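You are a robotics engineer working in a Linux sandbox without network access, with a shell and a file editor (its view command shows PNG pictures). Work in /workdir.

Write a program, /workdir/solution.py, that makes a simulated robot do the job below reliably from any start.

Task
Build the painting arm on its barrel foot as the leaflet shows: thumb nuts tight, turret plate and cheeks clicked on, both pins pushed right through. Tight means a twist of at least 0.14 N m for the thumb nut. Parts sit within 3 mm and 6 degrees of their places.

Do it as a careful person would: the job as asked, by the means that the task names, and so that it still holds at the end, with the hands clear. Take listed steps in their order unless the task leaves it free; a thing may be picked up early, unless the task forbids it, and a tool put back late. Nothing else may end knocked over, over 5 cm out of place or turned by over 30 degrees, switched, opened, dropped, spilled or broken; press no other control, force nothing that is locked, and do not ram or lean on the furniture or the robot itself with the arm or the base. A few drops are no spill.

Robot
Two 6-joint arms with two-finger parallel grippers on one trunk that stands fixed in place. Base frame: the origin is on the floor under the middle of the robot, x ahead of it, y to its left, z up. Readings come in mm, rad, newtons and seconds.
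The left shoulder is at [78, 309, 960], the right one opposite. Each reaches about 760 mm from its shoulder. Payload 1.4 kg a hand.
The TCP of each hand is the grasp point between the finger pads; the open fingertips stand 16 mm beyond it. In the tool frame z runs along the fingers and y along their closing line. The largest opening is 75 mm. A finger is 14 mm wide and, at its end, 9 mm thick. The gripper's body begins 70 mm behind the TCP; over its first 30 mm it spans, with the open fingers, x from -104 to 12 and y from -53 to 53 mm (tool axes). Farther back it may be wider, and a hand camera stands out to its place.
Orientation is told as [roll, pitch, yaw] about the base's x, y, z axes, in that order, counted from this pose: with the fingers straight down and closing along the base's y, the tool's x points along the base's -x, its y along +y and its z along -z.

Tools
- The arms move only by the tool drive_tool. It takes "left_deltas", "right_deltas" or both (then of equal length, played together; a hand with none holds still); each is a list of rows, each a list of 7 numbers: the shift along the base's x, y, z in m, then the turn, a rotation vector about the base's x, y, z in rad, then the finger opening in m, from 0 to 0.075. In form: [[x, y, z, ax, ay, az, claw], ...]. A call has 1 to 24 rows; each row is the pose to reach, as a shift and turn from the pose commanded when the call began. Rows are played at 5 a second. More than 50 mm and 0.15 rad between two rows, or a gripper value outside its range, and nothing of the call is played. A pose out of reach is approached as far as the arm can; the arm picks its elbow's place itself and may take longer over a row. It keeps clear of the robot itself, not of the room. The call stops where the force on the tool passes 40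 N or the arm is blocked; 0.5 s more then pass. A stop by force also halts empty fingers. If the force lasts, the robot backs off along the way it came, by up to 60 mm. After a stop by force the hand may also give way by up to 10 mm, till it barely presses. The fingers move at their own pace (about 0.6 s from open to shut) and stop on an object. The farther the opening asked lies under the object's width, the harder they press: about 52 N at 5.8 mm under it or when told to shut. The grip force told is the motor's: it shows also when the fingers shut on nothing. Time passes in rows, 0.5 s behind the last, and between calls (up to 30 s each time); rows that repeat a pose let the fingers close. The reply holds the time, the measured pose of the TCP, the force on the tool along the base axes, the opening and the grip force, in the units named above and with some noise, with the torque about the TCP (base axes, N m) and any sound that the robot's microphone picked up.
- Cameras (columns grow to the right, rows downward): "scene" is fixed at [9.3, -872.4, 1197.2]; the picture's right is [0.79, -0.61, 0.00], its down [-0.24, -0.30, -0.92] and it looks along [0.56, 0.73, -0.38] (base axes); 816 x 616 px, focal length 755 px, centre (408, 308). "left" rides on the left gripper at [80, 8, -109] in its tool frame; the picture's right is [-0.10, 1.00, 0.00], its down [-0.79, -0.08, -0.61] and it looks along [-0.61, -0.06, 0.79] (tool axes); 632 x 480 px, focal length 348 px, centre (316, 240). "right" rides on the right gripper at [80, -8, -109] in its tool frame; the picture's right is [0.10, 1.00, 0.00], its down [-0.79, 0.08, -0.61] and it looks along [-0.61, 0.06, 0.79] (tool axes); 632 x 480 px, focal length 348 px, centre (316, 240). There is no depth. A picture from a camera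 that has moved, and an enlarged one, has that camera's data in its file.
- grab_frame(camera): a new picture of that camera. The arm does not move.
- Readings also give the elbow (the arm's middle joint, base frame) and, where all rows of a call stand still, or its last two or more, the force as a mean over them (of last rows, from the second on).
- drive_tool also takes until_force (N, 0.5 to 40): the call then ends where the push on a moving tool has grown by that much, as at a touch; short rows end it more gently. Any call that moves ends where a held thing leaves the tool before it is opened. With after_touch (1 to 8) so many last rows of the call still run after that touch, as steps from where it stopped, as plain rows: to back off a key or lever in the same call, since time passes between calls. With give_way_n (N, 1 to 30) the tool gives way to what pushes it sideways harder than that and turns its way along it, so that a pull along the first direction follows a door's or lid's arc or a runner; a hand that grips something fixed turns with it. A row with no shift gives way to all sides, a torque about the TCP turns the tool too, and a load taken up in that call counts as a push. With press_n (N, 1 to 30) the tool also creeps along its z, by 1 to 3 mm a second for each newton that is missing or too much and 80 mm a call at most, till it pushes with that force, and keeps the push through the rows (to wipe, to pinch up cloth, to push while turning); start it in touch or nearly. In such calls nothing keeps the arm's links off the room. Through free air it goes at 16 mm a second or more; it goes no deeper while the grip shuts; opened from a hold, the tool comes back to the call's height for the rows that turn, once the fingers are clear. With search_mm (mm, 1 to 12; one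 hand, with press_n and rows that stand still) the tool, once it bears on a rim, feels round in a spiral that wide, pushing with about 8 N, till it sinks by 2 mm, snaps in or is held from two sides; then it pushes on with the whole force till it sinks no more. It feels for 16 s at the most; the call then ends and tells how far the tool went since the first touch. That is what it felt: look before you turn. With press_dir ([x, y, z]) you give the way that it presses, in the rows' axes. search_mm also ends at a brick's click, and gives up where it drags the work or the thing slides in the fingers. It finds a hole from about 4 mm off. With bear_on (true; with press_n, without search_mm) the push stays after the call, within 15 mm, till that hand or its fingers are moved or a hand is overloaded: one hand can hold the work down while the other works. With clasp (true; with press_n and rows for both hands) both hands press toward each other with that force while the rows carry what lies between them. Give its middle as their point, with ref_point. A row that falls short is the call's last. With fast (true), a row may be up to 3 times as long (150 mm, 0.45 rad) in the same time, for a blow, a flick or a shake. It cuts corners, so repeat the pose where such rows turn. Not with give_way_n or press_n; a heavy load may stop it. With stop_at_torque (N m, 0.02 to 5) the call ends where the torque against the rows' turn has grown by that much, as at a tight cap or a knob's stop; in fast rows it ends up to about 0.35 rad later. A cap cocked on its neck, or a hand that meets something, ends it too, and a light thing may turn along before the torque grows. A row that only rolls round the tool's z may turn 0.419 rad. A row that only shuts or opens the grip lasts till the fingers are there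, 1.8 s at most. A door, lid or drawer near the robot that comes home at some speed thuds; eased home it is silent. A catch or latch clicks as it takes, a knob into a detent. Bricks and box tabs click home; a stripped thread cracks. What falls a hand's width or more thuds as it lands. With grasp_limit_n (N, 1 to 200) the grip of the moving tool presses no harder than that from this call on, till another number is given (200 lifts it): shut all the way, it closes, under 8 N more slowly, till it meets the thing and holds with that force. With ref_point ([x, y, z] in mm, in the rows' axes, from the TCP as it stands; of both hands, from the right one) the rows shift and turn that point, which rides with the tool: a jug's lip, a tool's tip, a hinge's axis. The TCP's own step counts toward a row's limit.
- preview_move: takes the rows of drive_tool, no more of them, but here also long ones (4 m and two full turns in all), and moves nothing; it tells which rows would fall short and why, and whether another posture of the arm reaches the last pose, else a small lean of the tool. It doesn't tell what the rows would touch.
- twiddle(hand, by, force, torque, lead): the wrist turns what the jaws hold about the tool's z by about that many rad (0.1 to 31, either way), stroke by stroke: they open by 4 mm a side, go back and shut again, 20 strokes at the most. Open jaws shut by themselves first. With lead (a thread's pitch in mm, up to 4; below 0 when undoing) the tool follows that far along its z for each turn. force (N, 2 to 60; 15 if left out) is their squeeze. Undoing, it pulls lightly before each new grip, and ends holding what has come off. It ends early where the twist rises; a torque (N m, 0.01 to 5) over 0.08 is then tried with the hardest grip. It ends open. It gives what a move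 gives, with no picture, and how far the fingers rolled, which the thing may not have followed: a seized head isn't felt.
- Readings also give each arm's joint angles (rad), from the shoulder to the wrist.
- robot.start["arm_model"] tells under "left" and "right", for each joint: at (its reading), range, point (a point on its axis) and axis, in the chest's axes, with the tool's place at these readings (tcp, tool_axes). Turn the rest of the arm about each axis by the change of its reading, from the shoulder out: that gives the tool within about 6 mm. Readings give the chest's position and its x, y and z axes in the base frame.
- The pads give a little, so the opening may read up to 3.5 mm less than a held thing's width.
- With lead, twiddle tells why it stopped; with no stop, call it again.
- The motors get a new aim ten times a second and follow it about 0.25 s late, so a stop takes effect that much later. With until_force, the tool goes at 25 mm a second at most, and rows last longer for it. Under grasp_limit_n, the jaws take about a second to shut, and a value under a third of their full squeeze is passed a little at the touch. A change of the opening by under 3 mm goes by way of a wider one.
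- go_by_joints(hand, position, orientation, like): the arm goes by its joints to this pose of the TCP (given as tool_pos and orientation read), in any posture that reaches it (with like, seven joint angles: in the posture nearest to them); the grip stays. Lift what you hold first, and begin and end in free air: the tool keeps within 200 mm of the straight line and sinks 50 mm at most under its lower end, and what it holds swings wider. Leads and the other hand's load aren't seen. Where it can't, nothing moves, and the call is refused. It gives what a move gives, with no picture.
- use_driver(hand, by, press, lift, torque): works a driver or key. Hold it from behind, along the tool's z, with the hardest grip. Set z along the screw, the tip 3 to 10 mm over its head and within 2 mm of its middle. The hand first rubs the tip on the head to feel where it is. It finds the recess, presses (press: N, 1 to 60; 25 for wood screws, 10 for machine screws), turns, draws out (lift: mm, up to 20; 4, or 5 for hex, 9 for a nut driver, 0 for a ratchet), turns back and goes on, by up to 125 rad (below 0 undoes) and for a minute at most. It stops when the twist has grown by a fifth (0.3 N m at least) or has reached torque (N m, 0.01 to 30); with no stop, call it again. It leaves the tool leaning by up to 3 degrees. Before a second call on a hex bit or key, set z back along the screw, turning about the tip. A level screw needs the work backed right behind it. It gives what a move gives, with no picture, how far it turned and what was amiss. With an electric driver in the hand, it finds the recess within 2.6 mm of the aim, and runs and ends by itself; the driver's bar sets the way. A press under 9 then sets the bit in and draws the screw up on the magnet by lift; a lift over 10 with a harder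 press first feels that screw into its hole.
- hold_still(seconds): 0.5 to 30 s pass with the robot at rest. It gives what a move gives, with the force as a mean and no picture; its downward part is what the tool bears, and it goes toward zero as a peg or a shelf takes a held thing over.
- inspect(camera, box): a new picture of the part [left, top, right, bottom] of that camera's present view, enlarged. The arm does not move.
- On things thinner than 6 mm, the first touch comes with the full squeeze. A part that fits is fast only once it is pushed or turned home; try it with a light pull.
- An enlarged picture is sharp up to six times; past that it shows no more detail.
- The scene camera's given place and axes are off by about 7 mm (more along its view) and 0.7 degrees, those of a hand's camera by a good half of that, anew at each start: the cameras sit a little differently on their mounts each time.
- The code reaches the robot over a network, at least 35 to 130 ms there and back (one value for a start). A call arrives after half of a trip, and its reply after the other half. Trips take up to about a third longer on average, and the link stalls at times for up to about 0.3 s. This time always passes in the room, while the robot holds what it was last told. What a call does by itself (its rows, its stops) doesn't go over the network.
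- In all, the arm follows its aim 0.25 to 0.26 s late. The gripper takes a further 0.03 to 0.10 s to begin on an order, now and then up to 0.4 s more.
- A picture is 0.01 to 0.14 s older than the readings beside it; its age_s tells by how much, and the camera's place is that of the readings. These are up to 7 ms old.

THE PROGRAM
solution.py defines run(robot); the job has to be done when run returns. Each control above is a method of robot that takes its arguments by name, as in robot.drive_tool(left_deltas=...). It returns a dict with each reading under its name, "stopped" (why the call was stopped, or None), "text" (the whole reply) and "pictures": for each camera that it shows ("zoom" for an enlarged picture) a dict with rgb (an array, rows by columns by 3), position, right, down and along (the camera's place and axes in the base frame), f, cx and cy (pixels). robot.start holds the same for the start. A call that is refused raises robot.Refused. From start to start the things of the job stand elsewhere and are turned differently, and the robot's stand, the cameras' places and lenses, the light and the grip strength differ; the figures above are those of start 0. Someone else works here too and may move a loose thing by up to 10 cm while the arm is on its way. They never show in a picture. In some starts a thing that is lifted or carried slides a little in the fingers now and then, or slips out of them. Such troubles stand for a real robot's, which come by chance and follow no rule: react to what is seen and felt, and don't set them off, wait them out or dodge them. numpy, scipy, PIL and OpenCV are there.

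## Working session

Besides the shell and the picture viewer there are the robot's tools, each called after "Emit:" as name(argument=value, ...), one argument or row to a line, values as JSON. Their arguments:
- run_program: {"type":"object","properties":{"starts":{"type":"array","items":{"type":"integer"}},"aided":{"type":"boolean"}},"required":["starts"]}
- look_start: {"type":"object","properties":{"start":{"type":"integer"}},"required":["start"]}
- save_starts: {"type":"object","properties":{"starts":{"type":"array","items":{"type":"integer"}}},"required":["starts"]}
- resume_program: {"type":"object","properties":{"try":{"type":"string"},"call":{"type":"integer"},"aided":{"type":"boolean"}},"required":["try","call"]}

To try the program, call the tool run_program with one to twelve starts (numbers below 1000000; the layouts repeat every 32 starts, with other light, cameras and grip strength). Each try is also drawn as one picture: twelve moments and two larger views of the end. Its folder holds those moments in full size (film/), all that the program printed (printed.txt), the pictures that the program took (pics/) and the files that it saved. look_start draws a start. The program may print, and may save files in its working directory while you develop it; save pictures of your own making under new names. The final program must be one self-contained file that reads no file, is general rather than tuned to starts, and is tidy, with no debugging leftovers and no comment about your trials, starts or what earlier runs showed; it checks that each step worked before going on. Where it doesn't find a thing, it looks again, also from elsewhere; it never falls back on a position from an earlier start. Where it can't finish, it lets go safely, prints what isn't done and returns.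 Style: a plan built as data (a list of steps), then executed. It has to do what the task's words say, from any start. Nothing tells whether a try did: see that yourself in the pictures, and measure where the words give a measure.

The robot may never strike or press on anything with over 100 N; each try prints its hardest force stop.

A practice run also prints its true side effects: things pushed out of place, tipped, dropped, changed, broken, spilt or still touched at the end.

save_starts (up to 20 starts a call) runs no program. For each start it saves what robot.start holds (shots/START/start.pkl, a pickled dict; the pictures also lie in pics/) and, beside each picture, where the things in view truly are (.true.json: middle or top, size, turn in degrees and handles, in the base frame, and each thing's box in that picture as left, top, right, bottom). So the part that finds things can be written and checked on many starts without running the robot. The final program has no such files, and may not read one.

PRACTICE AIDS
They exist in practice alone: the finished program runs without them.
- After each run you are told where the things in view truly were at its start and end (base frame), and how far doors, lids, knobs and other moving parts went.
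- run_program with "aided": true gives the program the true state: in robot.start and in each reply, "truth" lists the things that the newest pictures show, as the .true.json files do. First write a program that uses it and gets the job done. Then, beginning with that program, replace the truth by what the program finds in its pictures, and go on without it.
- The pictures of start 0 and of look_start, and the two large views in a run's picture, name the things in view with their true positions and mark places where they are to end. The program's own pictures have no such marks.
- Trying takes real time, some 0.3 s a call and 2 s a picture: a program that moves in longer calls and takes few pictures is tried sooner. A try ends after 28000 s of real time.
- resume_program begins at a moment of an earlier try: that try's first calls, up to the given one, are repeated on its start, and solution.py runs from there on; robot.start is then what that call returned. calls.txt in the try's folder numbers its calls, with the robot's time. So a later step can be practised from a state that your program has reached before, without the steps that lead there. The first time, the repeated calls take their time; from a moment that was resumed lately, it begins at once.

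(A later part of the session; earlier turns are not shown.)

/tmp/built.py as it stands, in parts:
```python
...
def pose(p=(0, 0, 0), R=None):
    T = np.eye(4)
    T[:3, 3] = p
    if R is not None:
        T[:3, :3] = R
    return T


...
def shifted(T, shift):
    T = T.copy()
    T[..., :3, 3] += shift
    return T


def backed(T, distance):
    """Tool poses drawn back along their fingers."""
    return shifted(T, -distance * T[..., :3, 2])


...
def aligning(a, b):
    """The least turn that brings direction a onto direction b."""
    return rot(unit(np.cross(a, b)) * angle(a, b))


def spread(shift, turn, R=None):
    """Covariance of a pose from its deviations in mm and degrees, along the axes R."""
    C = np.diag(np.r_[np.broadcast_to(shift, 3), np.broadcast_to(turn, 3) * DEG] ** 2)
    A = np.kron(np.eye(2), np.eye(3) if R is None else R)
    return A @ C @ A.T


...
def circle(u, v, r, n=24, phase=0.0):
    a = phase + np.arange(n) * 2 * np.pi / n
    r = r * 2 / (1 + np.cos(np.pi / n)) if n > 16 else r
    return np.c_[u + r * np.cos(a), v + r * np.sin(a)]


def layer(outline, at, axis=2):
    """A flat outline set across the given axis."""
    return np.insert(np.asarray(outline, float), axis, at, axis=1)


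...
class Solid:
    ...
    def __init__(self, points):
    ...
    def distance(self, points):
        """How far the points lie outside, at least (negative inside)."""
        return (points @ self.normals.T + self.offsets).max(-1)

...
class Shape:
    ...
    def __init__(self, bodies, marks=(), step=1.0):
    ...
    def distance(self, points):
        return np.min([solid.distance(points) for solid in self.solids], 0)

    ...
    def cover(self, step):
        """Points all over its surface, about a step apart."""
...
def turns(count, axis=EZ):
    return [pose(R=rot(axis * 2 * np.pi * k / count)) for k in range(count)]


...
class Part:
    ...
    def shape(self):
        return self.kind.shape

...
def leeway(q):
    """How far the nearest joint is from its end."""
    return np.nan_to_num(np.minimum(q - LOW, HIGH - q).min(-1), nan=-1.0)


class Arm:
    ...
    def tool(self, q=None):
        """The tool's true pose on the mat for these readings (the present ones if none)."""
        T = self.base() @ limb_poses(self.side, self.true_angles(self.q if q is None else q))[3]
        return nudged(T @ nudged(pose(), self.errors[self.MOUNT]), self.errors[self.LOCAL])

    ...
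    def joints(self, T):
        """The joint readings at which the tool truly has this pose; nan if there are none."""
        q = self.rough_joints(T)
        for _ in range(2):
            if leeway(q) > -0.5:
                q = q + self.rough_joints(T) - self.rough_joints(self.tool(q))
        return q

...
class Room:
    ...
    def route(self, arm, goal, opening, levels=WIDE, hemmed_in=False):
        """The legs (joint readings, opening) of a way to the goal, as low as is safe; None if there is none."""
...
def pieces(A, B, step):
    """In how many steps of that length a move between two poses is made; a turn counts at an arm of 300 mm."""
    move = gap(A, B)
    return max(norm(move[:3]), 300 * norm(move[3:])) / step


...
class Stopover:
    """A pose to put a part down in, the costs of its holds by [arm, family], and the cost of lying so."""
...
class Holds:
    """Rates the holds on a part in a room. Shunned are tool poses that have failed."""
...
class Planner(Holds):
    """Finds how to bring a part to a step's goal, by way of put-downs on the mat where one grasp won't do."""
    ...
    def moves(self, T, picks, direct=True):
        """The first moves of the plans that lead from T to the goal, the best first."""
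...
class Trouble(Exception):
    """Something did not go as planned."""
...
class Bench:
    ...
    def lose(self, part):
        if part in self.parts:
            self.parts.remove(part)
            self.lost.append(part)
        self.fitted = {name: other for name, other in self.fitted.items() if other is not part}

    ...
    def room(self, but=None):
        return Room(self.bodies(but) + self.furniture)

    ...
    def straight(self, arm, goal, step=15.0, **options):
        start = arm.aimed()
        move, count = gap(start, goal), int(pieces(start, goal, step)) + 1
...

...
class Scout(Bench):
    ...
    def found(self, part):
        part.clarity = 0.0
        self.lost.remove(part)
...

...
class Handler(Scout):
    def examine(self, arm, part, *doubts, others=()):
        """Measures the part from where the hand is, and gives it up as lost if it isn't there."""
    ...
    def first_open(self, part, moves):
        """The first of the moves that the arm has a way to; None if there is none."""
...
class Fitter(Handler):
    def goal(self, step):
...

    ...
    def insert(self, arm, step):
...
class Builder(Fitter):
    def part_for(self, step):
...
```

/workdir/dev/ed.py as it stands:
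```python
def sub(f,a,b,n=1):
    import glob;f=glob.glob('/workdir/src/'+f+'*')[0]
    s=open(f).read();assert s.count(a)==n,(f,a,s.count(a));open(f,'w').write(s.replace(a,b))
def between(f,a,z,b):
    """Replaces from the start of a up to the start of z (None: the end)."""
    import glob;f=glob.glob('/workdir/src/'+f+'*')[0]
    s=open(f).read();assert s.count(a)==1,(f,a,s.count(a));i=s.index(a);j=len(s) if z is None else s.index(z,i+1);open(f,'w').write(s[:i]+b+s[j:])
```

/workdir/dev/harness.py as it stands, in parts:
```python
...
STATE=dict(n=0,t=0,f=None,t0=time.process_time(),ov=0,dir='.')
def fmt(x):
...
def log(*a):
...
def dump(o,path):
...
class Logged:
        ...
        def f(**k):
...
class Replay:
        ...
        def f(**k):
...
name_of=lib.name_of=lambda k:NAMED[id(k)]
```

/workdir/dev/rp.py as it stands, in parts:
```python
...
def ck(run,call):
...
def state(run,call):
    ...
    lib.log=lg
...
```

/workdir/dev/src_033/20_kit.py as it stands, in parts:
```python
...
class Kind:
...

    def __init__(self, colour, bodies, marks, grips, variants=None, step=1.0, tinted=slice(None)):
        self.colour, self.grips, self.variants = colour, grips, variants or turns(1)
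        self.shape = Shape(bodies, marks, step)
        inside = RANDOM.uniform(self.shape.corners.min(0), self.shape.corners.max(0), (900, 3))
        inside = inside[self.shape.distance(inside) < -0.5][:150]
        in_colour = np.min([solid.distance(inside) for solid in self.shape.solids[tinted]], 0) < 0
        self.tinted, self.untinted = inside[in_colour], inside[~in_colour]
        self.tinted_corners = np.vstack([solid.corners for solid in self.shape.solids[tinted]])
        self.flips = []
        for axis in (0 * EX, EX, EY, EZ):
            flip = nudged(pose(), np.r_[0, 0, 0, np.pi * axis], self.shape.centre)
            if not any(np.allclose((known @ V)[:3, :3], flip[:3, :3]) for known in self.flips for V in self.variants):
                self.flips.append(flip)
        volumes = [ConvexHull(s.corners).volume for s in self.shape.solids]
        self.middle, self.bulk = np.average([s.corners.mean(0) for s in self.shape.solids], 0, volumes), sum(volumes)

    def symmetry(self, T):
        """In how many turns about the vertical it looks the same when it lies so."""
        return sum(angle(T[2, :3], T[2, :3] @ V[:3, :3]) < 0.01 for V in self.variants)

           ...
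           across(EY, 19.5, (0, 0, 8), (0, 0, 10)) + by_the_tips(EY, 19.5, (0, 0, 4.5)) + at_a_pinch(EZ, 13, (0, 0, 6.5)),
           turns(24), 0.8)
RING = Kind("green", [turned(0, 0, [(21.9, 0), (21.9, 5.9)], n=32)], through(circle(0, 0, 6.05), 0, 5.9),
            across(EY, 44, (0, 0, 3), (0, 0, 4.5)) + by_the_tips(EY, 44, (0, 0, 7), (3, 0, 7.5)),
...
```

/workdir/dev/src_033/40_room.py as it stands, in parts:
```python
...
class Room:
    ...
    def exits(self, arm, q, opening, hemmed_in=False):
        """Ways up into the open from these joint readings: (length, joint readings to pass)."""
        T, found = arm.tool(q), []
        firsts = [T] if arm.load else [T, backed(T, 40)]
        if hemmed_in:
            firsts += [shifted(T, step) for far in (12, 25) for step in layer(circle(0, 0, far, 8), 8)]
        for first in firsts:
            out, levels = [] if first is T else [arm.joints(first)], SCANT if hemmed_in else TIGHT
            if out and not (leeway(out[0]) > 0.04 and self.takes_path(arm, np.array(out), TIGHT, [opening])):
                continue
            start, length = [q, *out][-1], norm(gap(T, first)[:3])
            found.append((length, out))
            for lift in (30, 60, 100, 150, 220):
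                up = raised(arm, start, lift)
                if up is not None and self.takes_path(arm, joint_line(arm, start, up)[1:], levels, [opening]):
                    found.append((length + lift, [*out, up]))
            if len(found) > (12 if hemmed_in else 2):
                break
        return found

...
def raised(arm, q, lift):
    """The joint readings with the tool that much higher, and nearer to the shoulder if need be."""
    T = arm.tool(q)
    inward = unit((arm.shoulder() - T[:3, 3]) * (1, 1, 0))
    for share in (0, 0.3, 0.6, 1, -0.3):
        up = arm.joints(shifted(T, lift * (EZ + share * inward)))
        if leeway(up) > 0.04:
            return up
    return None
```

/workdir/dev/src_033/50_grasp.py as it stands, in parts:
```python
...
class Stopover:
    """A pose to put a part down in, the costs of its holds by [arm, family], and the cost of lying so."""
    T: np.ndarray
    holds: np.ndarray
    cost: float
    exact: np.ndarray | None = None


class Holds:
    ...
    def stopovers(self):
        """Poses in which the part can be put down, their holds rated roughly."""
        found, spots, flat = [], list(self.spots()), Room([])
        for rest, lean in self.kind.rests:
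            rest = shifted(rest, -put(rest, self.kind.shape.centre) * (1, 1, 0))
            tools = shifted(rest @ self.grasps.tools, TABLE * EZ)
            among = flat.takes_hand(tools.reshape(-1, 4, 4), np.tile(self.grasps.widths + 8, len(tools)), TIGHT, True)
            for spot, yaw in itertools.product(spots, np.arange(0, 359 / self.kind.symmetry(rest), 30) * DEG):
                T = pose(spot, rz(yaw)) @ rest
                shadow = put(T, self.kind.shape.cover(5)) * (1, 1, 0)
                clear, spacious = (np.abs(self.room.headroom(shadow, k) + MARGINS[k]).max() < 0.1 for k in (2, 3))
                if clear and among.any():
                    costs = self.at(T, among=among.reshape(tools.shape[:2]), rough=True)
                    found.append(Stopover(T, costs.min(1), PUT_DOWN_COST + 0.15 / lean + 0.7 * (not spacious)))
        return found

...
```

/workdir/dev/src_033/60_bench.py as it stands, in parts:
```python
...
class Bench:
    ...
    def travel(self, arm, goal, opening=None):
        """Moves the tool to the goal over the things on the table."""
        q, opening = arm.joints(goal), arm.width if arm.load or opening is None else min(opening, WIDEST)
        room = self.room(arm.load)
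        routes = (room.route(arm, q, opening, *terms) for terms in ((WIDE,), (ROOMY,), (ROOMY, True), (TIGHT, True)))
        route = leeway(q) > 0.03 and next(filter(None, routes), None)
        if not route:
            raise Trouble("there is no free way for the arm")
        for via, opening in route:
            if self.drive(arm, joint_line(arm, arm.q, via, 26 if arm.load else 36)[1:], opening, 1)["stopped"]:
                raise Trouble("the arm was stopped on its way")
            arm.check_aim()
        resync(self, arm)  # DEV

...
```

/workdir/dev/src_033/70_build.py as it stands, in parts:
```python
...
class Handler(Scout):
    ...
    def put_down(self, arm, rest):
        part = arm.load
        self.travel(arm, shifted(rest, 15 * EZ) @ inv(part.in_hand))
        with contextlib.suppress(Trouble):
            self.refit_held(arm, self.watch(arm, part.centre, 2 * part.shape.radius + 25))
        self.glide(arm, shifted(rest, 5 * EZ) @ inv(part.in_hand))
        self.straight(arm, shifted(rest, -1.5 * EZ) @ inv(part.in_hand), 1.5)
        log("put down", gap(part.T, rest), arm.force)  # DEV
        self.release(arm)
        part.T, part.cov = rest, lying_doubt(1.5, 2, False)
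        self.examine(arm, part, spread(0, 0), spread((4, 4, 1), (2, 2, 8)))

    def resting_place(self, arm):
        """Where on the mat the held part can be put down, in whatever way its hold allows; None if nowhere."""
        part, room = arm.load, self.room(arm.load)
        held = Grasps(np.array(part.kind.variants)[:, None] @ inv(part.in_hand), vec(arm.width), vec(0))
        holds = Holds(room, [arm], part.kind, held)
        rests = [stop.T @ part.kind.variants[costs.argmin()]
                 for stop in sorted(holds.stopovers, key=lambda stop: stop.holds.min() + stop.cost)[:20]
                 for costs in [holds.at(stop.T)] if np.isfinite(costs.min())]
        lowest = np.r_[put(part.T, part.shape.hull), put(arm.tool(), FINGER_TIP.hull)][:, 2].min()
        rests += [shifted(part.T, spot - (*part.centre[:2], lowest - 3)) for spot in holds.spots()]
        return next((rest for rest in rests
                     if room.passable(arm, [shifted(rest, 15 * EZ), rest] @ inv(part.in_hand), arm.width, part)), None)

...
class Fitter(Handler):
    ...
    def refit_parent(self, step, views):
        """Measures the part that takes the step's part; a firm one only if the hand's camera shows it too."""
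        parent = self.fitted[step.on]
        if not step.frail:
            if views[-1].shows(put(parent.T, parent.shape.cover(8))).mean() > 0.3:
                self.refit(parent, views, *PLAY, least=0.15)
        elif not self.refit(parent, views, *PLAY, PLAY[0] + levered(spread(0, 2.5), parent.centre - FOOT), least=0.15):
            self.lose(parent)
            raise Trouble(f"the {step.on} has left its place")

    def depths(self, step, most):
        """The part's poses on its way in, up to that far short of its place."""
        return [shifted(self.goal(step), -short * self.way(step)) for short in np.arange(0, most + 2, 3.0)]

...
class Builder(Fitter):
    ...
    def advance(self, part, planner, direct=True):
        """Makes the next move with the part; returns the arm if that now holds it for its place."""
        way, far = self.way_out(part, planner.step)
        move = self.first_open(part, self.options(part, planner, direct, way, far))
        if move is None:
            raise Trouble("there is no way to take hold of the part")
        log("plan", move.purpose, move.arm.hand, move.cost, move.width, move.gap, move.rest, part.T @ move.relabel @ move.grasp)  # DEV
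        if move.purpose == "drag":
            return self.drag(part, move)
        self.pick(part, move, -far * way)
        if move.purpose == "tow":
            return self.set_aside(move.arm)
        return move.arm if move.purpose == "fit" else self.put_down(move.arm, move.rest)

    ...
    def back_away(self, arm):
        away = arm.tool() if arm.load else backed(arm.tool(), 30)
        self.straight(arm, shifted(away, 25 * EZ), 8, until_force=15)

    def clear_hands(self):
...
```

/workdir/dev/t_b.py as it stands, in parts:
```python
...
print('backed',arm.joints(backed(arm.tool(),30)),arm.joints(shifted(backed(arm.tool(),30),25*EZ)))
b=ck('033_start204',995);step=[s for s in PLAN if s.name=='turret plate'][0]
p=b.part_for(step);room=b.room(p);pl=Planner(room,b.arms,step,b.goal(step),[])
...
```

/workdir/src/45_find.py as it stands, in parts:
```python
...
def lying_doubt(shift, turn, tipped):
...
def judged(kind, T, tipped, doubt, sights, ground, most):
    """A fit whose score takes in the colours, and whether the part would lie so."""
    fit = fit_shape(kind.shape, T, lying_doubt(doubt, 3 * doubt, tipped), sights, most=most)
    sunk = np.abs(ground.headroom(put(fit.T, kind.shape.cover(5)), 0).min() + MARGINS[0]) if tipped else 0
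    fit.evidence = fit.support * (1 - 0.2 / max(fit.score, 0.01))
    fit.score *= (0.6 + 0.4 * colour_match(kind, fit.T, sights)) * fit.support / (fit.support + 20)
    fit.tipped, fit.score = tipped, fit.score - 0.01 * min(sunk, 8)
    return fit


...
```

```bash
cd /workdir && cat > dev/e40.py <<'EOF'
from ed import *
# a nut that is upside down is put down aslant, so that it tips onto its side
sub('20','''    def __init__(self, colour, bodies, marks, grips, variants=None, step=1.0, tinted=slice(None)):
        self.colour, self.grips, self.variants = colour, grips, variants or turns(1)
''','''    def __init__(self, colour, bodies, marks, grips, variants=None, step=1.0, tinted=slice(None), perches=()):
        self.colour, self.grips, self.variants = colour, grips, variants or turns(1)
        self.perches = perches    # turns in which it may be let go, to tip over into a rest that no grasp leads to
''')
sub('20','''    def symmetry(self, T):
''','''    def lowered(self, T):
        return shifted(T, -put(T, self.shape.hull)[:, 2].min() * EZ)

    def settled(self, T):
        """The pose that it tips into when it is let go at T over the mat."""
        up = max(((rest @ V)[2, :3] for rest, _ in self.rests for V in self.variants), key=lambda up: up @ T[2, :3])
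        middle = pose(put(T, self.middle))
        return self.lowered(middle @ pose(R=aligning(T[:3, :3] @ up, EZ)) @ inv(middle) @ T)

    def symmetry(self, T):
''')
sub('20','''           turns(24), 0.8)
RING''','''           turns(24), 0.8, perches=[ry(105 * DEG)])
RING''')
sub('50','''    holds: np.ndarray
    cost: float
    exact''','''    holds: np.ndarray
    cost: float
    steady: bool
    exact''')
sub('50','''        for rest, lean in self.kind.rests:
''','''        perches = [(self.kind.lowered(pose(R=R)), 0.06) for R in self.kind.perches]
        for rest, lean in self.kind.rests + perches:
''')
sub('50','''                    found.append(Stopover(T, costs.min(1), PUT_DOWN_COST + 0.15 / lean + 0.7 * (not spacious)))
''','''                    cost = PUT_DOWN_COST + 0.15 / lean + 0.7 * (not spacious)
                    found.append(Stopover(T, costs.min(1), cost, lean > 0.2))
''')
sub('70','''        rests = [stop.T @ part.kind.variants[costs.argmin()]
                 for stop in sorted(holds.stopovers, key=lambda stop: stop.holds.min() + stop.cost)[:20]
''','''        stops = [stop for stop in holds.stopovers if stop.steady]
        rests = [stop.T @ part.kind.variants[costs.argmin()]
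                 for stop in sorted(stops, key=lambda stop: stop.holds.min() + stop.cost)[:20]
''')
sub('70','''        part.T, part.cov = rest, lying_doubt(1.5, 2, False)
        self.examine(arm, part, spread(0, 0), spread((4, 4, 1), (2, 2, 8)))
''','''        part.T, part.cov = part.kind.settled(rest), lying_doubt(1.5, 2, False)
        self.examine(arm, part, spread(0, 0), spread((4, 4, 1), (2, 2, 8)))
''')
# phantoms in the mat
sub('45','''    fit.tipped, fit.score = tipped, fit.score - 0.01 * min(sunk, 8)
''','''    buried = (MAT.distance(put(fit.T, kind.shape.cover(5))) < -3).mean()
    fit.tipped, fit.score = tipped, fit.score - 0.01 * min(sunk, 8) - buried
''')
sub('70','''        if move is None:
            raise Trouble("there is no way to take hold of the part")
''','''        if move is None:
            if part.handled and len(part.mirages) < 2:
                part.mirages += (part.centre,)
                self.lose(part)
            raise Trouble("there is no way to take hold of the part")
''')
# ways out
sub('40','''        if leeway(up) > 0.04:
            return up
    return None
''','''        if leeway(up) > 0.04:
            return up
    up = q - vec(0, lift / 500, 0, 0, 0, 0)
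    return up if leeway(up) > 0.04 and arm.tool(up)[2, 3] > T[2, 3] + lift / 2 else None
''')
sub('40','''            firsts += [shifted(T, step) for far in (12, 25) for step in layer(circle(0, 0, far, 8), 8)]
''','''            firsts += [shifted(T, step) for far, up in ((12, 8), (25, 8), (12, 30), (40, 30))
                       for step in layer(circle(0, 0, far, 8), up)]
''')
sub('60','''        routes = (room.route(arm, q, opening, *terms) for terms in ((WIDE,), (ROOMY,), (ROOMY, True), (TIGHT, True)))
''','''        routes = (room.route(arm, q, opening, *terms)
                  for terms in ((WIDE,), (ROOMY,), (ROOMY, True), (TIGHT, True), (SCANT, True)))
''')
sub('70','''        away = arm.tool() if arm.load else backed(arm.tool(), 30)
        self.straight(arm, shifted(away, 25 * EZ), 8, until_force=15)
''','''        goals = [shifted(backed(arm.tool(), back * (not arm.load)), up * EZ) for back, up in ((30, 25), (10, 25), (0, 25))]
        self.straight(arm, next((T for T in goals if leeway(arm.joints(T)) > 0.04), goals[0]), 8, until_force=15)
''')
EOF
python dev/e40.py && cat > dev/t_c.py <<'EOF'
from rp import *
b=ck('033_start216',1718);arm=b.arms[0];room=b.room()
for terms in ((WIDE,), (ROOMY,), (ROOMY, True), (TIGHT, True), (SCANT, True)):
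    t=time.process_time();r=room.route(arm,PARKED,arm.width,*terms);print(terms,r and [fmt(arm.tool(q)[:3,3]) for q,_ in r],round(time.process_time()-t,1))
b=ck('033_start30',861);step=[s for s in PLAN if s.name=='near thumb nut'][0]
p=b.part_for(step);room=b.room(p);t=time.process_time()
pl=Planner(room,b.arms,step,b.goal(step),[]);picks=Holds(room,b.arms,p.kind).at(p.T)
for m in itertools.islice(pl.moves(p.T,picks),3): print(m.purpose,m.arm.hand,m.cost,fmt(p.T@m.grasp),fmt(m.rest),fmt(p.kind.settled(m.rest)),b.first_open(p,[m]) is not None)
print(time.process_time()-t)
for k in (BATTERY,SERVO,SPACER,BRIDGE,NUT,RING,TURRET,CHEEK,LINK,SHOULDER_PIN,FOREARM,BLOCK,WRIST_SERVO,BRUSH): print(name_of(k),[round(float(l),2) for r,l in k.rests],round(max(pieces(r,k.settled(r),1) for r,l in k.rests),1))
EOF
python dev/t_c.py; awk '$1>=2030 && $1<=2118' runs/033_start29/log.txt | grep -v 'look\|refit\|ran up' | cut -c1-150 | tail -42
```

```text
((4, 4, 4, 3),) None 0.6
((1, 2, 3, 2),) None 0.4
((1, 2, 3, 2), True) ['[-24.6 -69.2 218.5]', '[-214.4 -329.7 419.8]'] 0.4
((0, 1, 2, 2), True) ['[-36.3 -40.9 218.5]', '[-214.4 -329.7 419.8]'] 0.3
((0, 0, 1, 1), True) ['[-214.4 -329.7 419.8]'] 0.3
put down left 11.97914427913737 [-101.8 274.8 17.4|51.1 122.6 -23.4] [-113.5 246.2 12.6|-80.2 80.2 61.5] [-113.5 246.0 9.6|-69.3 69.3 69.3] True
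put down left 11.979144279137373 [-101.8 274.8 17.4|51.1 122.6 -23.4] [-113.5 246.2 12.6|-80.2 80.2 61.5] [-113.5 246.0 9.6|-69.3 69.3 69.3] True
put down left 11.979155887889481 [-101.8 274.8 17.4|51.1 122.6 -23.4] [-113.5 258.8 12.6|80.2 80.2 -61.5] [-113.5 259.0 9.6|69.3 69.3 -69.3] True
5.9140890509999995
BATTERY [0.58, 0.99, 0.35, 0.12] 0.0
SERVO [1.07, 0.39, 0.1, 0.44, 0.2, 0.38, 1.07] 0.0
SPACER [0.13, 0.89] 0.0
BRIDGE [0.12, 1.45] 0.0
NUT [0.13, 0.67, 1.04] 0.0
RING [0.1, 1.44] 0.0
TURRET [0.17, 0.13, 1.4, 1.4, 0.13, 0.17] 0.0
CHEEK [1.41, 0.16, 0.16, 0.1, 0.11] 0.0
LINK [0.79, 0.79, 0.15, 0.2] 0.0
SHOULDER_PIN [0.35, 0.39] 0.0
FOREARM [0.87, 0.49, 0.4, 0.19, 0.87] 0.0
BLOCK [0.6, 0.37, 0.97, 0.97, 0.37, 0.6] 0.0
WRIST_SERVO [0.39, 0.29, 1.11, 0.44, 1.11, 0.16, 0.4] 0.0
BRUSH [0.17, 0.18] 0.0
2031 MISS [47.7 -4.7 -1.7|0.5 2.1 -0.8] [-1.7 -1.6 0.3]
2042 MISS [47.7 -2.9 0.0|0.2 0.3 -0.3] [-1.6 -1.7 0.0]
2043 creep 40.34 -0.07 [37.7 -2.9 -0.0|0.1 0.1 -0.3] [-2.3 -2.3 0.2]
2044 creep 37.70 0.12 [35.5 -2.4 -0.2|0.1 -0.0 -0.1] [-2.6 -2.3 -0.2]
2045 creep 35.44 0.11 [33.4 -2.9 -0.4|-0.1 -0.1 -0.1] [-3.4 -2.5 -0.5]
2046 creep 33.32 0.23 [31.9 -3.0 -0.3|-0.1 -0.1 -0.1] [-2.5 -2.2 -0.3]
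2047 creep 31.67 0.35 [30.3 -1.8 0.4|0.1 -0.3 -0.1] [-2.3 -2.0 -0.4]
2048 creep 29.48 0.84 [27.7 -2.2 -0.6|-0.0 -0.1 -0.1] [-1.8 -1.2 0.4]
2049 creep 27.24 0.53 [25.6 -1.6 0.3|-0.0 -0.2 -0.1] [-2.7 -2.4 -0.6]
2050 creep 24.69 0.92 [23.4 -1.5 0.9|0.1 -0.2 -0.1] [-2.8 -2.3 -0.8]
2051 creep 22.67 0.82 [21.3 -1.9 0.5|0.0 -0.1 -0.1] [-2.8 -2.1 -0.4]
2052 creep 20.68 0.70 [20.5 -2.5 0.5|0.3 -0.4 -0.4] [-3.9 -3.2 0.1]
2053 creep 18.67 1.96 [19.7 -1.9 0.2|0.2 -0.4 -0.3] [-3.5 -1.6 1.3]
2054 creep 17.28 2.53 [18.4 -1.4 -0.1|0.5 -0.4 -0.4] [-4.8 -1.7 2.1]
2054 pushed [25.9 -2.3 0.3|0.5 -0.4 -0.4] [-4.8 -1.7 2.1]
2059 MISS [28.7 -5.2 0.4|0.4 0.7 -4.1] [-4.7 -1.4 1.5]
2060 wiggled [2.2 0.5 -0.1|1.2 -0.8 -1.1] [-5.3 -2.6 0.8]
2060 pushed [28.0 -4.0 0.1|1.2 -0.8 -1.1] [-5.3 -2.6 0.8]
2065 MISS [28.2 -1.8 -2.3|2.7 1.9 3.7] [-4.7 -2.6 0.9]
2066 HEARD pop
2066 wiggled [-0.6 -1.4 -0.9|0.0 0.0 -0.3] [-3.5 -3.1 0.7]
2067 creep 18.15 -0.35 [16.5 -1.7 -2.0|0.0 0.0 -0.2] [-4.0 -3.0 0.6]
2068 creep 16.59 0.03 [15.7 -1.3 -1.7|0.1 -0.2 -0.2] [-5.6 -2.8 1.6]
2068 pushed [23.2 -1.8 -1.6|0.1 -0.2 -0.2] [-5.6 -2.8 1.6]
2073 MISS [26.1 -4.2 -0.2|0.3 -2.2 -3.1] [-4.4 -1.9 1.4]
2080 LET GO [24.6 -1.6 -0.4|0.9 0.1 -1.1] False
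2080 push on right [-56.7 26.2 111.9|-34.1 85.6 -36.9]
2085 REVIEW ELBOW_PIN 0.27 0.05 0.11
2085 LOST ELBOW_PIN [-130.0 -190.0 15.0|0.0 0.0 0.0]
2085 TROUBLE shoulder pin a part has been moved
2109 FOUND ELBOW_PIN [-129.7 -189.8 14.8|0.2 -0.2 -0.1]
2109 poke left 0 [-12.9 0.0 70.1|0.0 110.0 0.0]
2118 Traceback (most recent call last):
2118 END cpu 793.82 MB 511
```

```bash
cd /workdir && python - <<'EOF'
import sys;sys.path.insert(0,'dev')
from ed import *
sub('60','''        routes = (room.route(arm, q, opening, *terms)
                  for terms in ((WIDE,), (ROOMY,), (ROOMY, True), (TIGHT, True), (SCANT, True)))
''','''        routes = (room.route(arm, q, opening, *terms) for terms in ((WIDE,), (ROOMY,), (ROOMY, True), (TIGHT, True)))
''')
EOF
awk '$1>=1997 && $1<=2043' runs/033_start29/log.txt | grep -v 'refit' | cut -c1-170; awk '$1>=1812 && $1<=1997' runs/033_start29/log.txt | grep 'plan\|TROUBLE\|>\|PLACED\|LET GO\|pushed' | cut -c1-230;  awk '$1>=59 && $1<=541' runs/033_start29/log.txt | grep 'plan\|TROUBLE\|ready\|dragged' | cut -c1-150; python dev/tab.py 033
```

```text
1997 flips LINK True ((0.55 321.03) (0.37 169.20))
1997 LET GO [0.2 0.7 -0.2|0.1 -0.8 2.5] False
1997 PLACED upper link [0.2 0.7 -0.2|0.1 -0.8 2.5]
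1997 CHECKPOINT shoulder pin cpu 780
1997 plan fit right 2.57 14 14 None [-144.4 -130.0 19.5|-0.0 130.0 -0.0]
2003 look right False 0.50 218.10 [0.0 -0.2 0.4|0.1 -0.0 0.1] 1.47
2005 flips SHOULDER_PIN True ((0.36 111.21) (0.08 -26.16))
2007 at grasp [1.6 -0.2 -0.2|0.1 0.3 0.4] [-2.2 0.3 1.2]
2008 closed 14 12.60 [0.5 -0.1 -0.4|0.0 0.2 0.2] [-1.3 -0.3 0.7]
2011 look right False 0.44 137.90 [-0.7 0.3 1.2|0.0 0.0 -0.0] 1.43
2013 lifted 12.60 [0.1 0.2 0.1|0.1 2.6 0.2]
2018 look right False 0.56 187.22 [0.4 -1.1 -0.1|-0.1 -0.0 -0.0] 1.43
2020 MISS [60.1 -3.0 -1.4|-1.1 -0.5 -2.1] [-1.6 -2.0 0.4]
2022 ran up [48.1 -2.7 -2.1|-0.2 0.6 0.1]
2024 ran up [48.0 -3.2 0.7|0.1 -0.0 0.2]
2026 ran up [47.7 -3.5 1.1|0.1 -0.0 0.2]
2029 look right False 0.59 184.94 [0.0 0.1 0.1|0.1 -0.1 0.0] 1.26
2031 MISS [47.7 -4.7 -1.7|0.5 2.1 -0.8] [-1.7 -1.6 0.3]
2033 ran up [48.3 -2.4 -0.3|-0.1 0.0 0.2]
2035 ran up [47.3 -3.8 -0.3|-0.1 -0.0 0.0]
2037 ran up [47.9 -1.7 1.5|0.0 -0.2 0.1]
2040 look right False 0.59 192.57 [-0.2 0.5 0.7|0.1 -0.1 0.1] 1.25
2042 MISS [47.7 -2.9 0.0|0.2 0.3 -0.3] [-1.6 -1.7 0.0]
2043 creep 40.34 -0.07 [37.7 -2.9 -0.0|0.1 0.1 -0.3] [-2.3 -2.3 0.2]
1812 LET GO [-2.3 0.4 0.2|0.2 -0.2 -0.2] True
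1812 PLACED near cheek [-2.3 0.4 0.2|0.2 -0.2 -0.2]
1812 plan fit right 4.98 24 24 None [69.7 -320.0 106.7|0.0 130.0 -0.0]
1831 TROUBLE upper link the arm could not get there
1855 plan fit right 3.33 24 24 None [-10.6 -301.0 82.4|-0.3 129.9 0.2]
1912 pushed [0.1 0.4 -4.7|0.1 0.2 -0.0] [-4.7 -2.4 4.8]
1919 pushed [-0.0 1.0 -3.8|0.2 0.4 0.1] [-6.8 -3.7 6.1]
1926 pushed [-0.2 1.0 -5.2|0.0 0.5 0.1] [-6.2 -2.9 6.0]
1985 pushed [-1.5 0.5 -1.8|-0.3 0.7 0.3] [-0.1 0.1 0.8]
1997 LET GO [0.2 0.7 -0.2|0.1 -0.8 2.5] False
1997 PLACED upper link [0.2 0.7 -0.2|0.1 -0.8 2.5]
1997 plan fit right 2.57 14 14 None [-144.4 -130.0 19.5|-0.0 130.0 -0.0]
172 ready battery inf inf
172 plan drag left -1.12 0.00 0 [91.7 77.1 46.0|-9.8 -179.7 -0.6] [86.9 3.4 64.9|56.1 113.7 -29.8]
183 dragged [0.0 80.0 0.0] [-0.1 81.3 -19.5|-0.1 0.0 0.2] [3.7 -1.0 -1.5]
302 ready battery inf inf
302 plan drag left 1.88 0.00 0 [94.3 83.0 7.3|3.1 125.5 127.2] [89.7 28.3 37.6|-54.0 138.8 -51.4]
313 dragged [0.0 80.0 0.0] [6.7 72.5 -3.7|-2.9 -2.1 -0.4] [1.8 -1.8 2.2]
390 ready battery inf inf
390 plan tow left 3.00 48.30 48.30 None [88.7 90.4 19.8|1.4 135.3 0.8]
428 ready battery 7.19 7.19
428 ready base servo 4.17 4.17
428 ready far spacer 8.46 8.46
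428 ready near spacer 2.54 2.54
428 ready far thumb nut 2.50 2.50
428 ready near thumb nut 1.74 1.74
428 ready forearm inf inf
428 plan tow right 2.84 41.60 41.60 None [128.1 -112.5 23.7|-4.4 126.8 6.0]
469 ready forearm 11.37 8.00
469 plan put down left 8.00 8.00 8.00 [-130.0 -252.1 57.7|-0.0 -127.3 127.3] [-115.1 -7.2 25.6|83.0 -144.0 11.6]
477 TROUBLE forearm a part has been moved
507 ready forearm 11.37 8.00
507 plan put down left 8.00 8.00 8.00 [-130.0 -252.1 57.7|-0.0 -127.3 127.3] [-115.1 -7.2 25.6|83.0 -144.0 11.6]
541 ready forearm 1.92 1.92
541 ready wrist block 2.12 2.12
541 ready wrist servo 6.54 6.87
541 plan put down left 7.19 26 26 [-104.6 197.1 8.4|80.9 -46.7 -46.7] [-114.8 73.3 19.6|-154.5 -91.9 -1.3]
            033:195   033:198   033:204   033:209   033:214   033:215   033:216   033:217   033:28    033:29    033:30    033:31    
prepare     292/0!!!  64/0      0/0       30/0      32/0      0/0       88/0      168/0!    38/0      482/0!    339/0!!!  0/0       
battery     139/1     54/1      73/2      44/1      71/1      82/1      121/1p!   50/1      46/1      130/3     51/1      76/1      
base servo  155/1!    53/1      82/1      74/1      70/1p     53/1      80/1      164/1!    81/1      80/1      43/1      56/1      
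far spacer  110/4     48/1      44/1      50/1      57/1      139/4!    66/1      107/4!    47/1      79/1!     90/5      109/4     
near spacer 56/1      96/4      111/4     90/1      55/2      64/2      60/1      42/1      65/1      116/1!!   52/1      54/2      
bridge plat 71/3      52/3      119/3!    41/0!!!   51/1      89/4      88/5      98/4!     71/4      70/1      48/1      40/1      
far thumb n 253/1     223/1     246/1               198/1     197/1     202/2     213/1     257/1     297/1!    188/1     174/1     
near thumb  191/1     186/1     205/1               184/1     242/4     210/1     187/1     220/1     223/2     1741/0!!! 183/1     
bearing rin 66/1      74/3      58/1                58/3      69/3      71/1      50/3      54/1      51/1                39/1      
turret plat 91/1      138/1!    67/0!!!             52/1      57/1      105/1     238/2!!   158/1     102/1!              45/1      
far cheek   49/1      55/1                          49/1      89/3      85/2      70/1      48/2      72/1                53/1      
near cheek  47/2      53/1                          75/1      44/1      60/1      43/1      79/2      51/2                62/1      
upper link  88/1      60/2                          76/1      49/1      75/2      59/2      81/1      185/4!              58/1      
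shoulder pi 107/1p    118/4p                        188/7p    128/4p    219/8p    97/1p     105/1p    121/3!              116/1p    
forearm     90/1      89/2                          109/1!    94/1      137/1     98/1      318/1!!                       138/1!    
elbow pin   110/1p    87/1p                         112/1p    87/1p     0/0!!!    97/1p     199/6p                        129/2p    
wrist block 116/1     54/1                          115/3     80/2                74/2      91/2                          54/1      
wrist servo 99/1      83/1                          98/1      83/1                87/1      33/0                          62/1      
brush       38/0      82/1                          72/1      86/1                81/1                                    83/1      
inspect               12/0                          11/0      12/0                11/0                                    12/0      
```

```bash
cd /workdir && cat > dev/t_d.py <<'EOF'
from rp import *
import re
for run in sorted(glob.glob('runs/030_start*')+glob.glob('runs/033_start*')):
    L=open(run+'/log.txt').read().split('\n')
    cks={l.split('CHECKPOINT ')[1].split(' cpu')[0]:int(l.split()[0]) for l in L if 'CHECKPOINT' in l}
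    if 'shoulder pin' not in cks: continue
    out=[run[5:]]
    for name,nxt in (('shoulder pin','forearm'),('elbow pin','wrist block')):
        if name not in cks: continue
        b=ck(run[5:],cks[name]);f=b.fitted
        g=lambda n:gap(pose(),pose(R=f[n].T[:3,:3]))[3:]/DEG
        pushes=sum(' pushed ' in l for l in L if l[:1].isdigit() and l.split()[0].isdigit() and cks[name]<int(l.split()[0])<=cks.get(nxt,1e9))
        out.append('%s: tur yaw %.1f cheeks %.1f %.1f link %s dx %s n=%d |'%(name[0],g('turret plate')[2],g('far cheek')[2],g('near cheek')[2],fmt(g('upper link')),fmt(put(inv(f['turret plate'].T)@f['upper link'].T,(0,0,38.2))-(0,24.5,42)),pushes))
    print(*out)
EOF
python dev/t_d.py
```

```text
030_start16 s: tur yaw -0.1 cheeks -0.3 0.1 link [0.0 -0.0 -0.1] dx [0.1 -0.6 0.1] n=4 | e: tur yaw -0.1 cheeks -0.3 0.1 link [-0.3 0.2 -0.0] dx [-0.1 -1.0 0.1] n=1 |
030_start17 s: tur yaw -0.1 cheeks -0.6 0.2 link [-0.1 0.0 -0.5] dx [0.1 -0.7 -0.2] n=1 | e: tur yaw -0.1 cheeks -0.6 0.2 link [-0.1 0.1 -0.4] dx [-0.3 -1.1 0.1] n=1 |
030_start18 s: tur yaw 1.0 cheeks 1.0 0.5 link [-0.1 0.1 1.0] dx [0.0 -0.4 0.2] n=4 | e: tur yaw 1.0 cheeks 1.0 0.5 link [0.2 -0.0 1.2] dx [-0.0 -0.5 0.1] n=1 |
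030_start19 s: tur yaw -2.2 cheeks -2.1 -1.5 link [0.0 -0.1 -2.4] dx [0.2 -0.4 0.0] n=4 | e: tur yaw -2.2 cheeks -2.1 -1.5 link [-0.4 0.3 -1.4] dx [0.0 -1.8 0.3] n=1 |
030_start20 s: tur yaw 0.1 cheeks 0.4 0.3 link [0.0 -0.0 0.3] dx [0.0 -0.5 -0.2] n=2 | e: tur yaw 0.1 cheeks 0.4 0.3 link [-0.0 -0.0 -0.0] dx [-0.4 -1.0 0.3] n=1 |
030_start21 s: tur yaw -0.5 cheeks -1.9 -0.4 link [-0.1 0.0 -1.0] dx [0.5 -0.4 0.0] n=5 | e: tur yaw -1.1 cheeks -1.9 -1.4 link [-0.0 -0.1 -1.3] dx [0.2 -0.2 -0.2] n=1 |
030_start26 s: tur yaw 0.4 cheeks 0.4 0.5 link [-0.0 -0.2 0.1] dx [-0.2 -0.5 0.2] n=1 | e: tur yaw 0.4 cheeks 0.4 0.5 link [-0.1 0.3 -0.2] dx [-0.2 -0.8 0.3] n=2 |
030_start27 s: tur yaw 1.0 cheeks 0.7 0.7 link [0.0 0.1 0.9] dx [-0.1 -0.6 -0.2] n=2 | e: tur yaw 1.0 cheeks 0.7 0.7 link [-0.2 -0.0 0.1] dx [0.6 -0.6 -0.2] n=1 |
033_start195 s: tur yaw -1.2 cheeks -1.1 -0.8 link [0.0 0.1 -1.2] dx [0.3 -0.8 0.1] n=1 | e: tur yaw -1.2 cheeks -1.1 -0.8 link [-0.1 0.0 -1.5] dx [-0.3 -0.8 0.2] n=1 |
033_start198 s: tur yaw -0.3 cheeks -0.7 -0.3 link [-0.1 -0.0 -0.6] dx [1.4 -0.2 -0.1] n=4 | e: tur yaw -0.3 cheeks -0.7 -0.3 link [-0.2 -0.0 -0.2] dx [1.0 -0.2 0.1] n=1 |
033_start214 s: tur yaw -0.5 cheeks -0.3 -0.5 link [0.0 0.0 0.1] dx [0.7 -0.4 0.1] n=7 | e: tur yaw -0.5 cheeks -0.3 -0.5 link [0.7 0.1 -0.2] dx [0.5 0.8 -0.2] n=1 |
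033_start215 s: tur yaw 1.1 cheeks -0.0 0.5 link [-0.1 0.0 0.5] dx [0.3 -0.5 0.0] n=4 | e: tur yaw 1.1 cheeks -0.0 0.5 link [-0.4 0.2 -0.3] dx [0.2 -1.3 0.3] n=1 |
033_start216 s: tur yaw 0.2 cheeks 0.7 -0.2 link [-0.1 0.4 0.0] dx [0.3 -0.0 -0.0] n=8 | e: tur yaw 0.2 cheeks 0.7 -0.2 link [3.6 0.4 -0.2] dx [0.0 4.5 0.6] n=0 |
033_start217 s: tur yaw -0.8 cheeks -0.6 -0.3 link [-0.1 -0.1 -0.9] dx [0.7 -0.0 0.2] n=1 | e: tur yaw -0.8 cheeks -0.6 -0.3 link [0.3 0.5 -0.5] dx [0.4 0.1 -0.1] n=1 |
033_start28 s: tur yaw 0.5 cheeks 0.3 0.8 link [0.0 0.4 0.5] dx [0.3 -0.3 -0.6] n=1 | e: tur yaw 0.5 cheeks 0.3 0.8 link [-0.1 -0.2 0.6] dx [1.1 -0.5 -0.4] n=6 |
033_start29 s: tur yaw 1.0 cheeks 0.7 1.2 link [0.0 0.4 -1.5] dx [0.3 -0.7 0.2] n=3 |
033_start31 s: tur yaw 0.4 cheeks 0.6 0.6 link [0.1 0.0 0.1] dx [0.1 -0.3 0.1] n=1 | e: tur yaw 0.4 cheeks 0.6 0.6 link [-0.2 -0.0 0.1] dx [0.5 -1.1 -0.1] n=2 |
```

```bash
cd /workdir && cat > dev/e41.py <<'EOF'
from ed import *
sub('70','''            raise Trouble(f"the {step.on} has left its place")
''','''            raise Trouble(f"the {step.on} has left its place")
        elif parent.kind is LINK:
            twist = gap(self.fitted["turret plate"].T, parent.T)[5]    # the cheeks leave it hardly any
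            parent.T = parent.T @ pose(R=rz(np.clip(twist, -DEG, DEG) - twist))
''')
EOF
python dev/e41.py; python - <<'EOF'
import sys;sys.path.insert(0,'dev')
from rp import *
b=state('033_start209',361);print(STATE['n'],[name_of(p.kind) for p in b.lost])
dump(b,'/workdir/runs/033_start209/ck_361_x.pkl')
json.dump({"cap":560,"until":time.time()+600,"run":"033_start209","call":361,"upto":"far thumb nut"},open('/workdir/dev/mode.json','w'))
EOF
sed -n 1,106p src/45_find.py
```

```text
halt 361 Halt()
361 ['BRIDGE']
# ---------------------------------------------------------------- finding loose parts

COLOURS = {  # ranges of hue (degrees), saturation and brightness
    "red": ((-25, 8), (0.55, 9), (2.5, 9)), "orange": ((-70, -45), (0.5, 9), (3, 9)),
    "brass": ((-88, -70), (0.5, 9), (3, 9)), "wood": ((-80, -42), (0.13, 0.45), (4.2, 9)),
    "blue": ((90, 130), (0.45, 9), (2.5, 9)), "green": ((-165, -125), (0.45, 9), (3, 9)),
    "pink": ((0, 30), (0.2, 0.5), (4.3, 9)), "dark": ((-180, 180), (0, 0.3), (0, 4.25)),
    "white": ((-180, 180), (0, 0.085), (4.25, 9))}
TIPS = layer(list(itertools.product(range(-28, 29, 4), repeat=2)), 0) * DEG
VOXEL = vec(5, 5, 7)
SEARCHED = np.stack(np.meshgrid(np.arange(-225, 240, VOXEL[0]), np.arange(-500, 460, VOXEL[1]),
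                                np.arange(-7, 50, VOXEL[2]), indexing="ij"), -1)
SHEET = np.stack(np.meshgrid(np.arange(-230, 250, 2.0), np.arange(-500, 460, 2.0), 0, indexing="ij"), -1)[:, :, 0]


@functools.lru_cache(12)
def coloured(view, colour):
    """Where the view shows the colour. White counts only near edges, for the table is white as well."""
    redness, blueness = np.moveaxis(view.tint[..., :2] - view.colour_cast().astype(np.float32), 2, 0)
    values = (np.arctan2(blueness, redness) / DEG, np.hypot(redness, blueness), view.tint[..., 2])
    mask = np.all([(low <= v) & (v <= high) for v, (low, high) in zip(values, COLOURS[colour])], 0)
    if colour == "white":
        reach = np.ones((int(view.f * 9 / norm(view.eye - view.on_level(view.size * (0.5, 0.3)))) | 1,) * 2)
        mask &= cv2.morphologyEx(view.tint[..., 2], cv2.MORPH_GRADIENT, reach) > 0.2
    return mask.astype(np.uint8)


def open_ground(view, views, bodies):
    """A weight for each pixel: none where the bodies take it up, less if other views share the standpoint."""
    size = (view.size // 5).astype(int)
    uv = (np.stack(np.meshgrid(*map(np.arange, size)), -1).reshape(-1, 2) + 0.5) * view.size / size
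    free = ~hidden_by(placed(view.blockers + bodies, 2.0), view.eye, view.on_level(uv, 3.0))
    weight = free.reshape(size[::-1]) / sum(norm(other.eye - view.eye) < 1 for other in views) ** 0.4
    return np.pad(weight[1:-1, 1:-1], 1).astype(np.float32)


def weighed(view, ground, points):
    """The pixels of the points, and what the view counts for there."""
    uv = view.pixel(points)
    return uv, sample(ground, uv * ground.shape[::-1] / view.size)


def peaks(share, places, least, most):
    """The middles of the highest patches in a map of the places, the highest first."""
    found = []
    while share.max() > least and len(found) < most:
        top = np.unravel_index(share.argmax(), share.shape)
        labels = ndimage.label(share > 0.7 * share.max())[0]
        patch = places[labels == labels[top]]
        patch = patch[norm(patch - places[top], axis=1) < 40, :]
        found.append(patch.mean(0))
        share[cKDTree(patch[:, :2]).query(places[:, :, 0, :2], distance_upper_bound=16)[0] < 16] = 0
    return found


def blobs(views, grounds, colours):
    """For each colour, the middles of the small spaces that most views show in it, the surest first."""
    points = SEARCHED.reshape(len(SEARCHED), -1, 3)
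    seen, hits = 0, dict.fromkeys(colours, 0)
    for view, ground in zip(views, grounds):
        uv, weight = weighed(view, ground, points)
        seen += weight
        for colour in colours:
            hits[colour] += weight * sample(coloured(view, colour), uv)
    found, by_the_cloth = {}, (SEARCHED[..., 0] > 145) & (SEARCHED[..., 1] > 260)
    for colour in colours:
        share = (hits[colour] / (seen + 0.5) * (seen > 1.2)).reshape(SEARCHED.shape[:3])
        share = ndimage.gaussian_filter(share, (0.7, 0.7, 0.5), mode="nearest")
        share -= ndimage.grey_opening(share, (13, 13, 1) if colour in ("wood", "green") else (8, 8, 1))
        share *= np.where((SEARCHED[..., 0] > (240 if colour == "red" else 192)) | by_the_cloth, 0.5, 1)
        found[colour] = peaks(share * (1 - SEARCHED[..., 2] / 250), SEARCHED, 0.15, 10)
    if "white" in colours:
        found["white"] = eyelets(views, grounds) + found["white"]
    return found


def blobs_on_top(views, bodies, colours):
    """The same for the spaces just over the barrel and what has been built on it."""
    places = np.stack(np.meshgrid(np.arange(-90, 91, 3.0), np.arange(-120, 100, 3.0), (4.0, 9.0, 14.0), indexing="ij"), -1)
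    places[..., 2] -= Room(bodies).headroom(places * (1, 1, 0), 0)
    points = places.reshape(-1, 3)
    seen, hits = np.zeros(len(points)), {colour: np.zeros(len(points)) for colour in colours}
    for view in views:
        index = np.flatnonzero(view.shows(points) & (points[:, 2] > 20))
        index = index[~hidden_by(view.obstacles(bodies, 80 * EZ, 180), view.eye, points[index])]
        u, v = view.pixel(points[index]).astype(int).T
        seen[index] += 1
        for colour in colours:
            hits[colour][index] += coloured(view, colour)[v, u]
    shares = {colour: (hits[colour] / (seen + 0.5) * (seen > 1)).reshape(places.shape[:3]) for colour in colours}
    return {colour: peaks(ndimage.gaussian_filter(share, (1, 1, 0)), places, 0.3, 5) for colour, share in shares.items()}


def eyelets(views, grounds):
    """The middles of upright spacers: where the views show a dark hole in a bright ring."""
    places = np.stack(np.meshgrid(np.arange(-225, 240, 1.3), np.arange(-500, 460, 1.3), (0.0, 12.0), indexing="ij"), -1)
    ring = np.zeros((9, 9), np.uint8)
    ring[[0, 4, 8, 4, 1, 1, 7, 7], [4, 0, 4, 8, 1, 7, 1, 7]] = 1
    hits, seen = np.zeros((2, *places.shape[:3]))
    for (view, ground), k in itertools.product(zip(views, grounds), (0, 1)):
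        uv, weight = weighed(view, ground, places[:, :, k])
        light = sample(view.tint[..., 2], uv)
        hits[..., k] += weight * (cv2.erode(light, ring) - light).clip(0, 0.3)
        seen[..., k] += weight
    return peaks(hits / (seen + 1), places - 6 * EZ, 0.04, 6)
```

Emit:
resume_program(
  try="033_start209",
  call=361,
)

```text
start 209: the program ran to its end; ended at 475 s after 0 calls; force stops 0; side effects: pa bridge is still touched; picture: runs/034_start209/film.png
truly, at the start (base frame, mm): base servo middle [606.0, 166.0, 770.0], turned -64.0 degrees; battery middle [295.0, 224.0, 776.0], turned 159.0 degrees; spacer middle [364.0, 136.0, 758.0], turned -132.0 degrees; spacer middle [265.0, 112.0, 746.0], turned 120.0 degrees; bridge plate middle [425.0, 70.0, 762.0], turned -90.0 degrees; bearing ring middle [430.0, 150.0, 763.0], turned -90.0 degrees; upper link middle [540.0, -375.0, 809.0], turned -90.0 degrees; forearm middle [478.0, -167.0, 771.0], turned 2.0 degrees; shoulder pin middle [346.0, -185.0, 767.0], turned -90.0 degrees; elbow pin middle [340.0, -245.0, 767.0], turned -90.0 degrees; wrist block middle [598.0, -92.0, 751.0], turned -89.0 degrees; wrist servo middle [619.0, -435.0, 755.0], turned 177.0 degrees; pink wrist brush middle [380.0, -365.0, 799.0], turned -90.0 degrees; thumb nut middle [380.0, 185.0, 758.0], turned -90.0 degrees; thumb nut middle [357.0, 315.0, 746.0], turned 86.0 degrees; turret plate middle [530.0, 132.0, 765.0], turned -90.0 degrees
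truly, at the end (base frame, mm): base servo middle [460.0, -45.0, 800.0], turned -90.0 degrees; battery middle [460.0, -89.0, 788.0], turned 90.0 degrees; spacer middle [502.0, -55.0, 804.0], turned -132.0 degrees; spacer middle [265.0, 117.0, 746.0], turned 118.0 degrees; bridge plate middle [461.0, -59.0, 871.0], turned -91.0 degrees; bearing ring middle [430.0, 150.0, 763.0], turned -90.0 degrees; upper link middle [540.0, -375.0, 809.0], turned -90.0 degrees; forearm middle [478.0, -167.0, 771.0], turned 2.0 degrees; shoulder pin middle [346.0, -185.0, 767.0], turned -90.0 degrees; elbow pin middle [340.0, -245.0, 767.0], turned -90.0 degrees; wrist block middle [325.0, 95.0, 763.0], turned -30.0 degrees; wrist servo middle [619.0, -435.0, 755.0], turned 177.0 degrees; pink wrist brush middle [380.0, -365.0, 799.0], turned -90.0 degrees; thumb nut middle [380.0, 185.0, 758.0], turned -90.0 degrees; thumb nut middle [357.0, 315.0, 746.0], turned 86.0 degrees; turret plate middle [530.0, 132.0, 765.0], turned -90.0 degrees
                                              ^^^^^^^^^^^^^^^^^^^^^
harness.Cap: call cap
```

```bash
cd /workdir; python - <<'EOF'
import glob,os,time
for r in sorted(glob.glob('runs/0[23]*')):
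    n=int(r.split('/')[1][:3])
    if n<24: continue
    fs=glob.glob(r+'/pics/*.png')
    if not fs: continue
    t=[os.path.getmtime(f) for f in fs]
    try: calls=sum(1 for _ in open(r+'/calls.txt'))
    except: calls=0
    ck=[os.path.getmtime(f) for f in glob.glob(r+'/ck_*') if not f.endswith('_x.pkl')] or t
    lg=os.path.getmtime(r+'/log.txt') if os.path.exists(r+'/log.txt') else 0
    print(r[5:],calls,len(fs),time.strftime('%H:%M',time.gmtime(min(t))),time.strftime('%H:%M',time.gmtime(min(ck))),time.strftime('%H:%M',time.gmtime(lg)),'%.0f min'%((lg-min(t))/60),end=' | ')
EOF
```

```text
026_start0 1214 1 00:00 00:00 17:01 29964542 min | 027_start10 1906 783 00:00 17:10 18:30 29964631 min | 027_start14 1721 695 00:00 17:11 18:25 29964626 min | 027_start3 1323 540 00:00 17:11 18:06 29964607 min | 027_start4 1817 749 00:00 17:11 18:27 29964627 min | 027_start44 1848 730 00:00 17:11 18:27 29964628 min | 027_start5 1188 488 00:00 17:11 18:04 29964604 min | 027_start6 1426 573 00:00 17:10 18:16 29964617 min | 027_start8 2700 1131 00:00 17:12 19:13 29964674 min | 028_start0 132 73 00:00 00:00 20:12 29964733 min | 028_start12 144 80 00:00 00:00 20:12 29964733 min | 028_start3 130 73 00:00 00:00 20:13 29964733 min | 028_start6 140 77 00:00 00:00 20:12 29964733 min | 029_start128 2272 917 00:00 20:21 21:50 29964831 min | 029_start129 1695 674 00:00 20:21 21:28 29964808 min | 029_start130 1578 618 00:00 20:22 21:22 29964803 min | 029_start131 1577 437 00:00 20:23 22:05 29964846 min | 029_start133 1761 703 00:00 20:23 21:31 29964811 min | 029_start134 2151 869 00:00 20:21 22:05 29964846 min | 029_start135 2597 1073 00:00 20:21 22:05 29964846 min | 029_start136 1710 723 00:00 20:23 21:38 29964818 min | 029_start137 1520 610 00:00 20:22 21:18 29964799 min | 029_start139 1652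 677 00:00 20:24 21:26 29964806 min | 029_start141 1904 788 00:00 20:23 21:40 29964820 min | 029_start143 1687 656 00:00 20:20 21:35 29964815 min | 030_start16 1739 694 00:00 23:27 00:38 29964998 min | 030_start17 1616 650 00:00 23:29 00:34 29964994 min | 030_start18 1872 743 00:00 23:29 00:46 29965006 min | 030_start19 1860 733 00:00 23:29 00:46 29965006 min | 030_start20 1626 644 00:00 23:30 00:38 29964999 min | 030_start21 1843 724 00:00 23:28 00:44 29965005 min | 030_start22 114 62 00:00 23:27 23:32 29964933 min | 030_start23 816 305 00:00 23:29 00:06 29964967 min | 030_start24 92 51 00:00 23:24 23:33 29964933 min | 030_start25 356 172 00:00 23:27 23:49 29964949 min | 030_start26 1525 596 00:00 23:30 00:32 29964993 min | 030_start27 1567 628 00:00 23:25 00:33 29964993 min | 031_start24 211 107 00:00 01:07 01:17 29965037 min | 031_start25 173 87 00:00 01:07 01:15 29965035 min | 031_start6 111 60 00:00 01:07 01:11 29965031 min | 032_start24 149 77 00:00 01:26 01:32 29965053 min | 032_start25 200 100 00:00 01:26 01:35 29965056 min | 033_start195 2224 908 00:00 01:53 04:03 29965204 min | 033_start198 1726 701 00:00 01:53 03:47 29965187 min | 033_start204 1062 420 00:00 01:56 03:11 29965152 min | 033_start209 384 178 00:00 01:54 02:21 29965102 min | 033_start214 1784 720 00:00 01:52 03:41 29965181 min | 033_start215 1799 718 00:00 01:56 03:45 29965185 min | 033_start216 1718 678 00:00 01:56 03:47 29965187 min | 033_start217 2083 856 00:00 01:53 04:02 29965202 min | 033_start28 2047 803 00:00 01:52 04:03 29965204 min | 033_start29 2117 893 00:00 01:59 04:03 29965204 min | 033_start30 2600 1312 00:00 01:50 04:01 29965202 min | 033_start31 1598 628 00:00 01:55 03:34 29965175 min | 
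```

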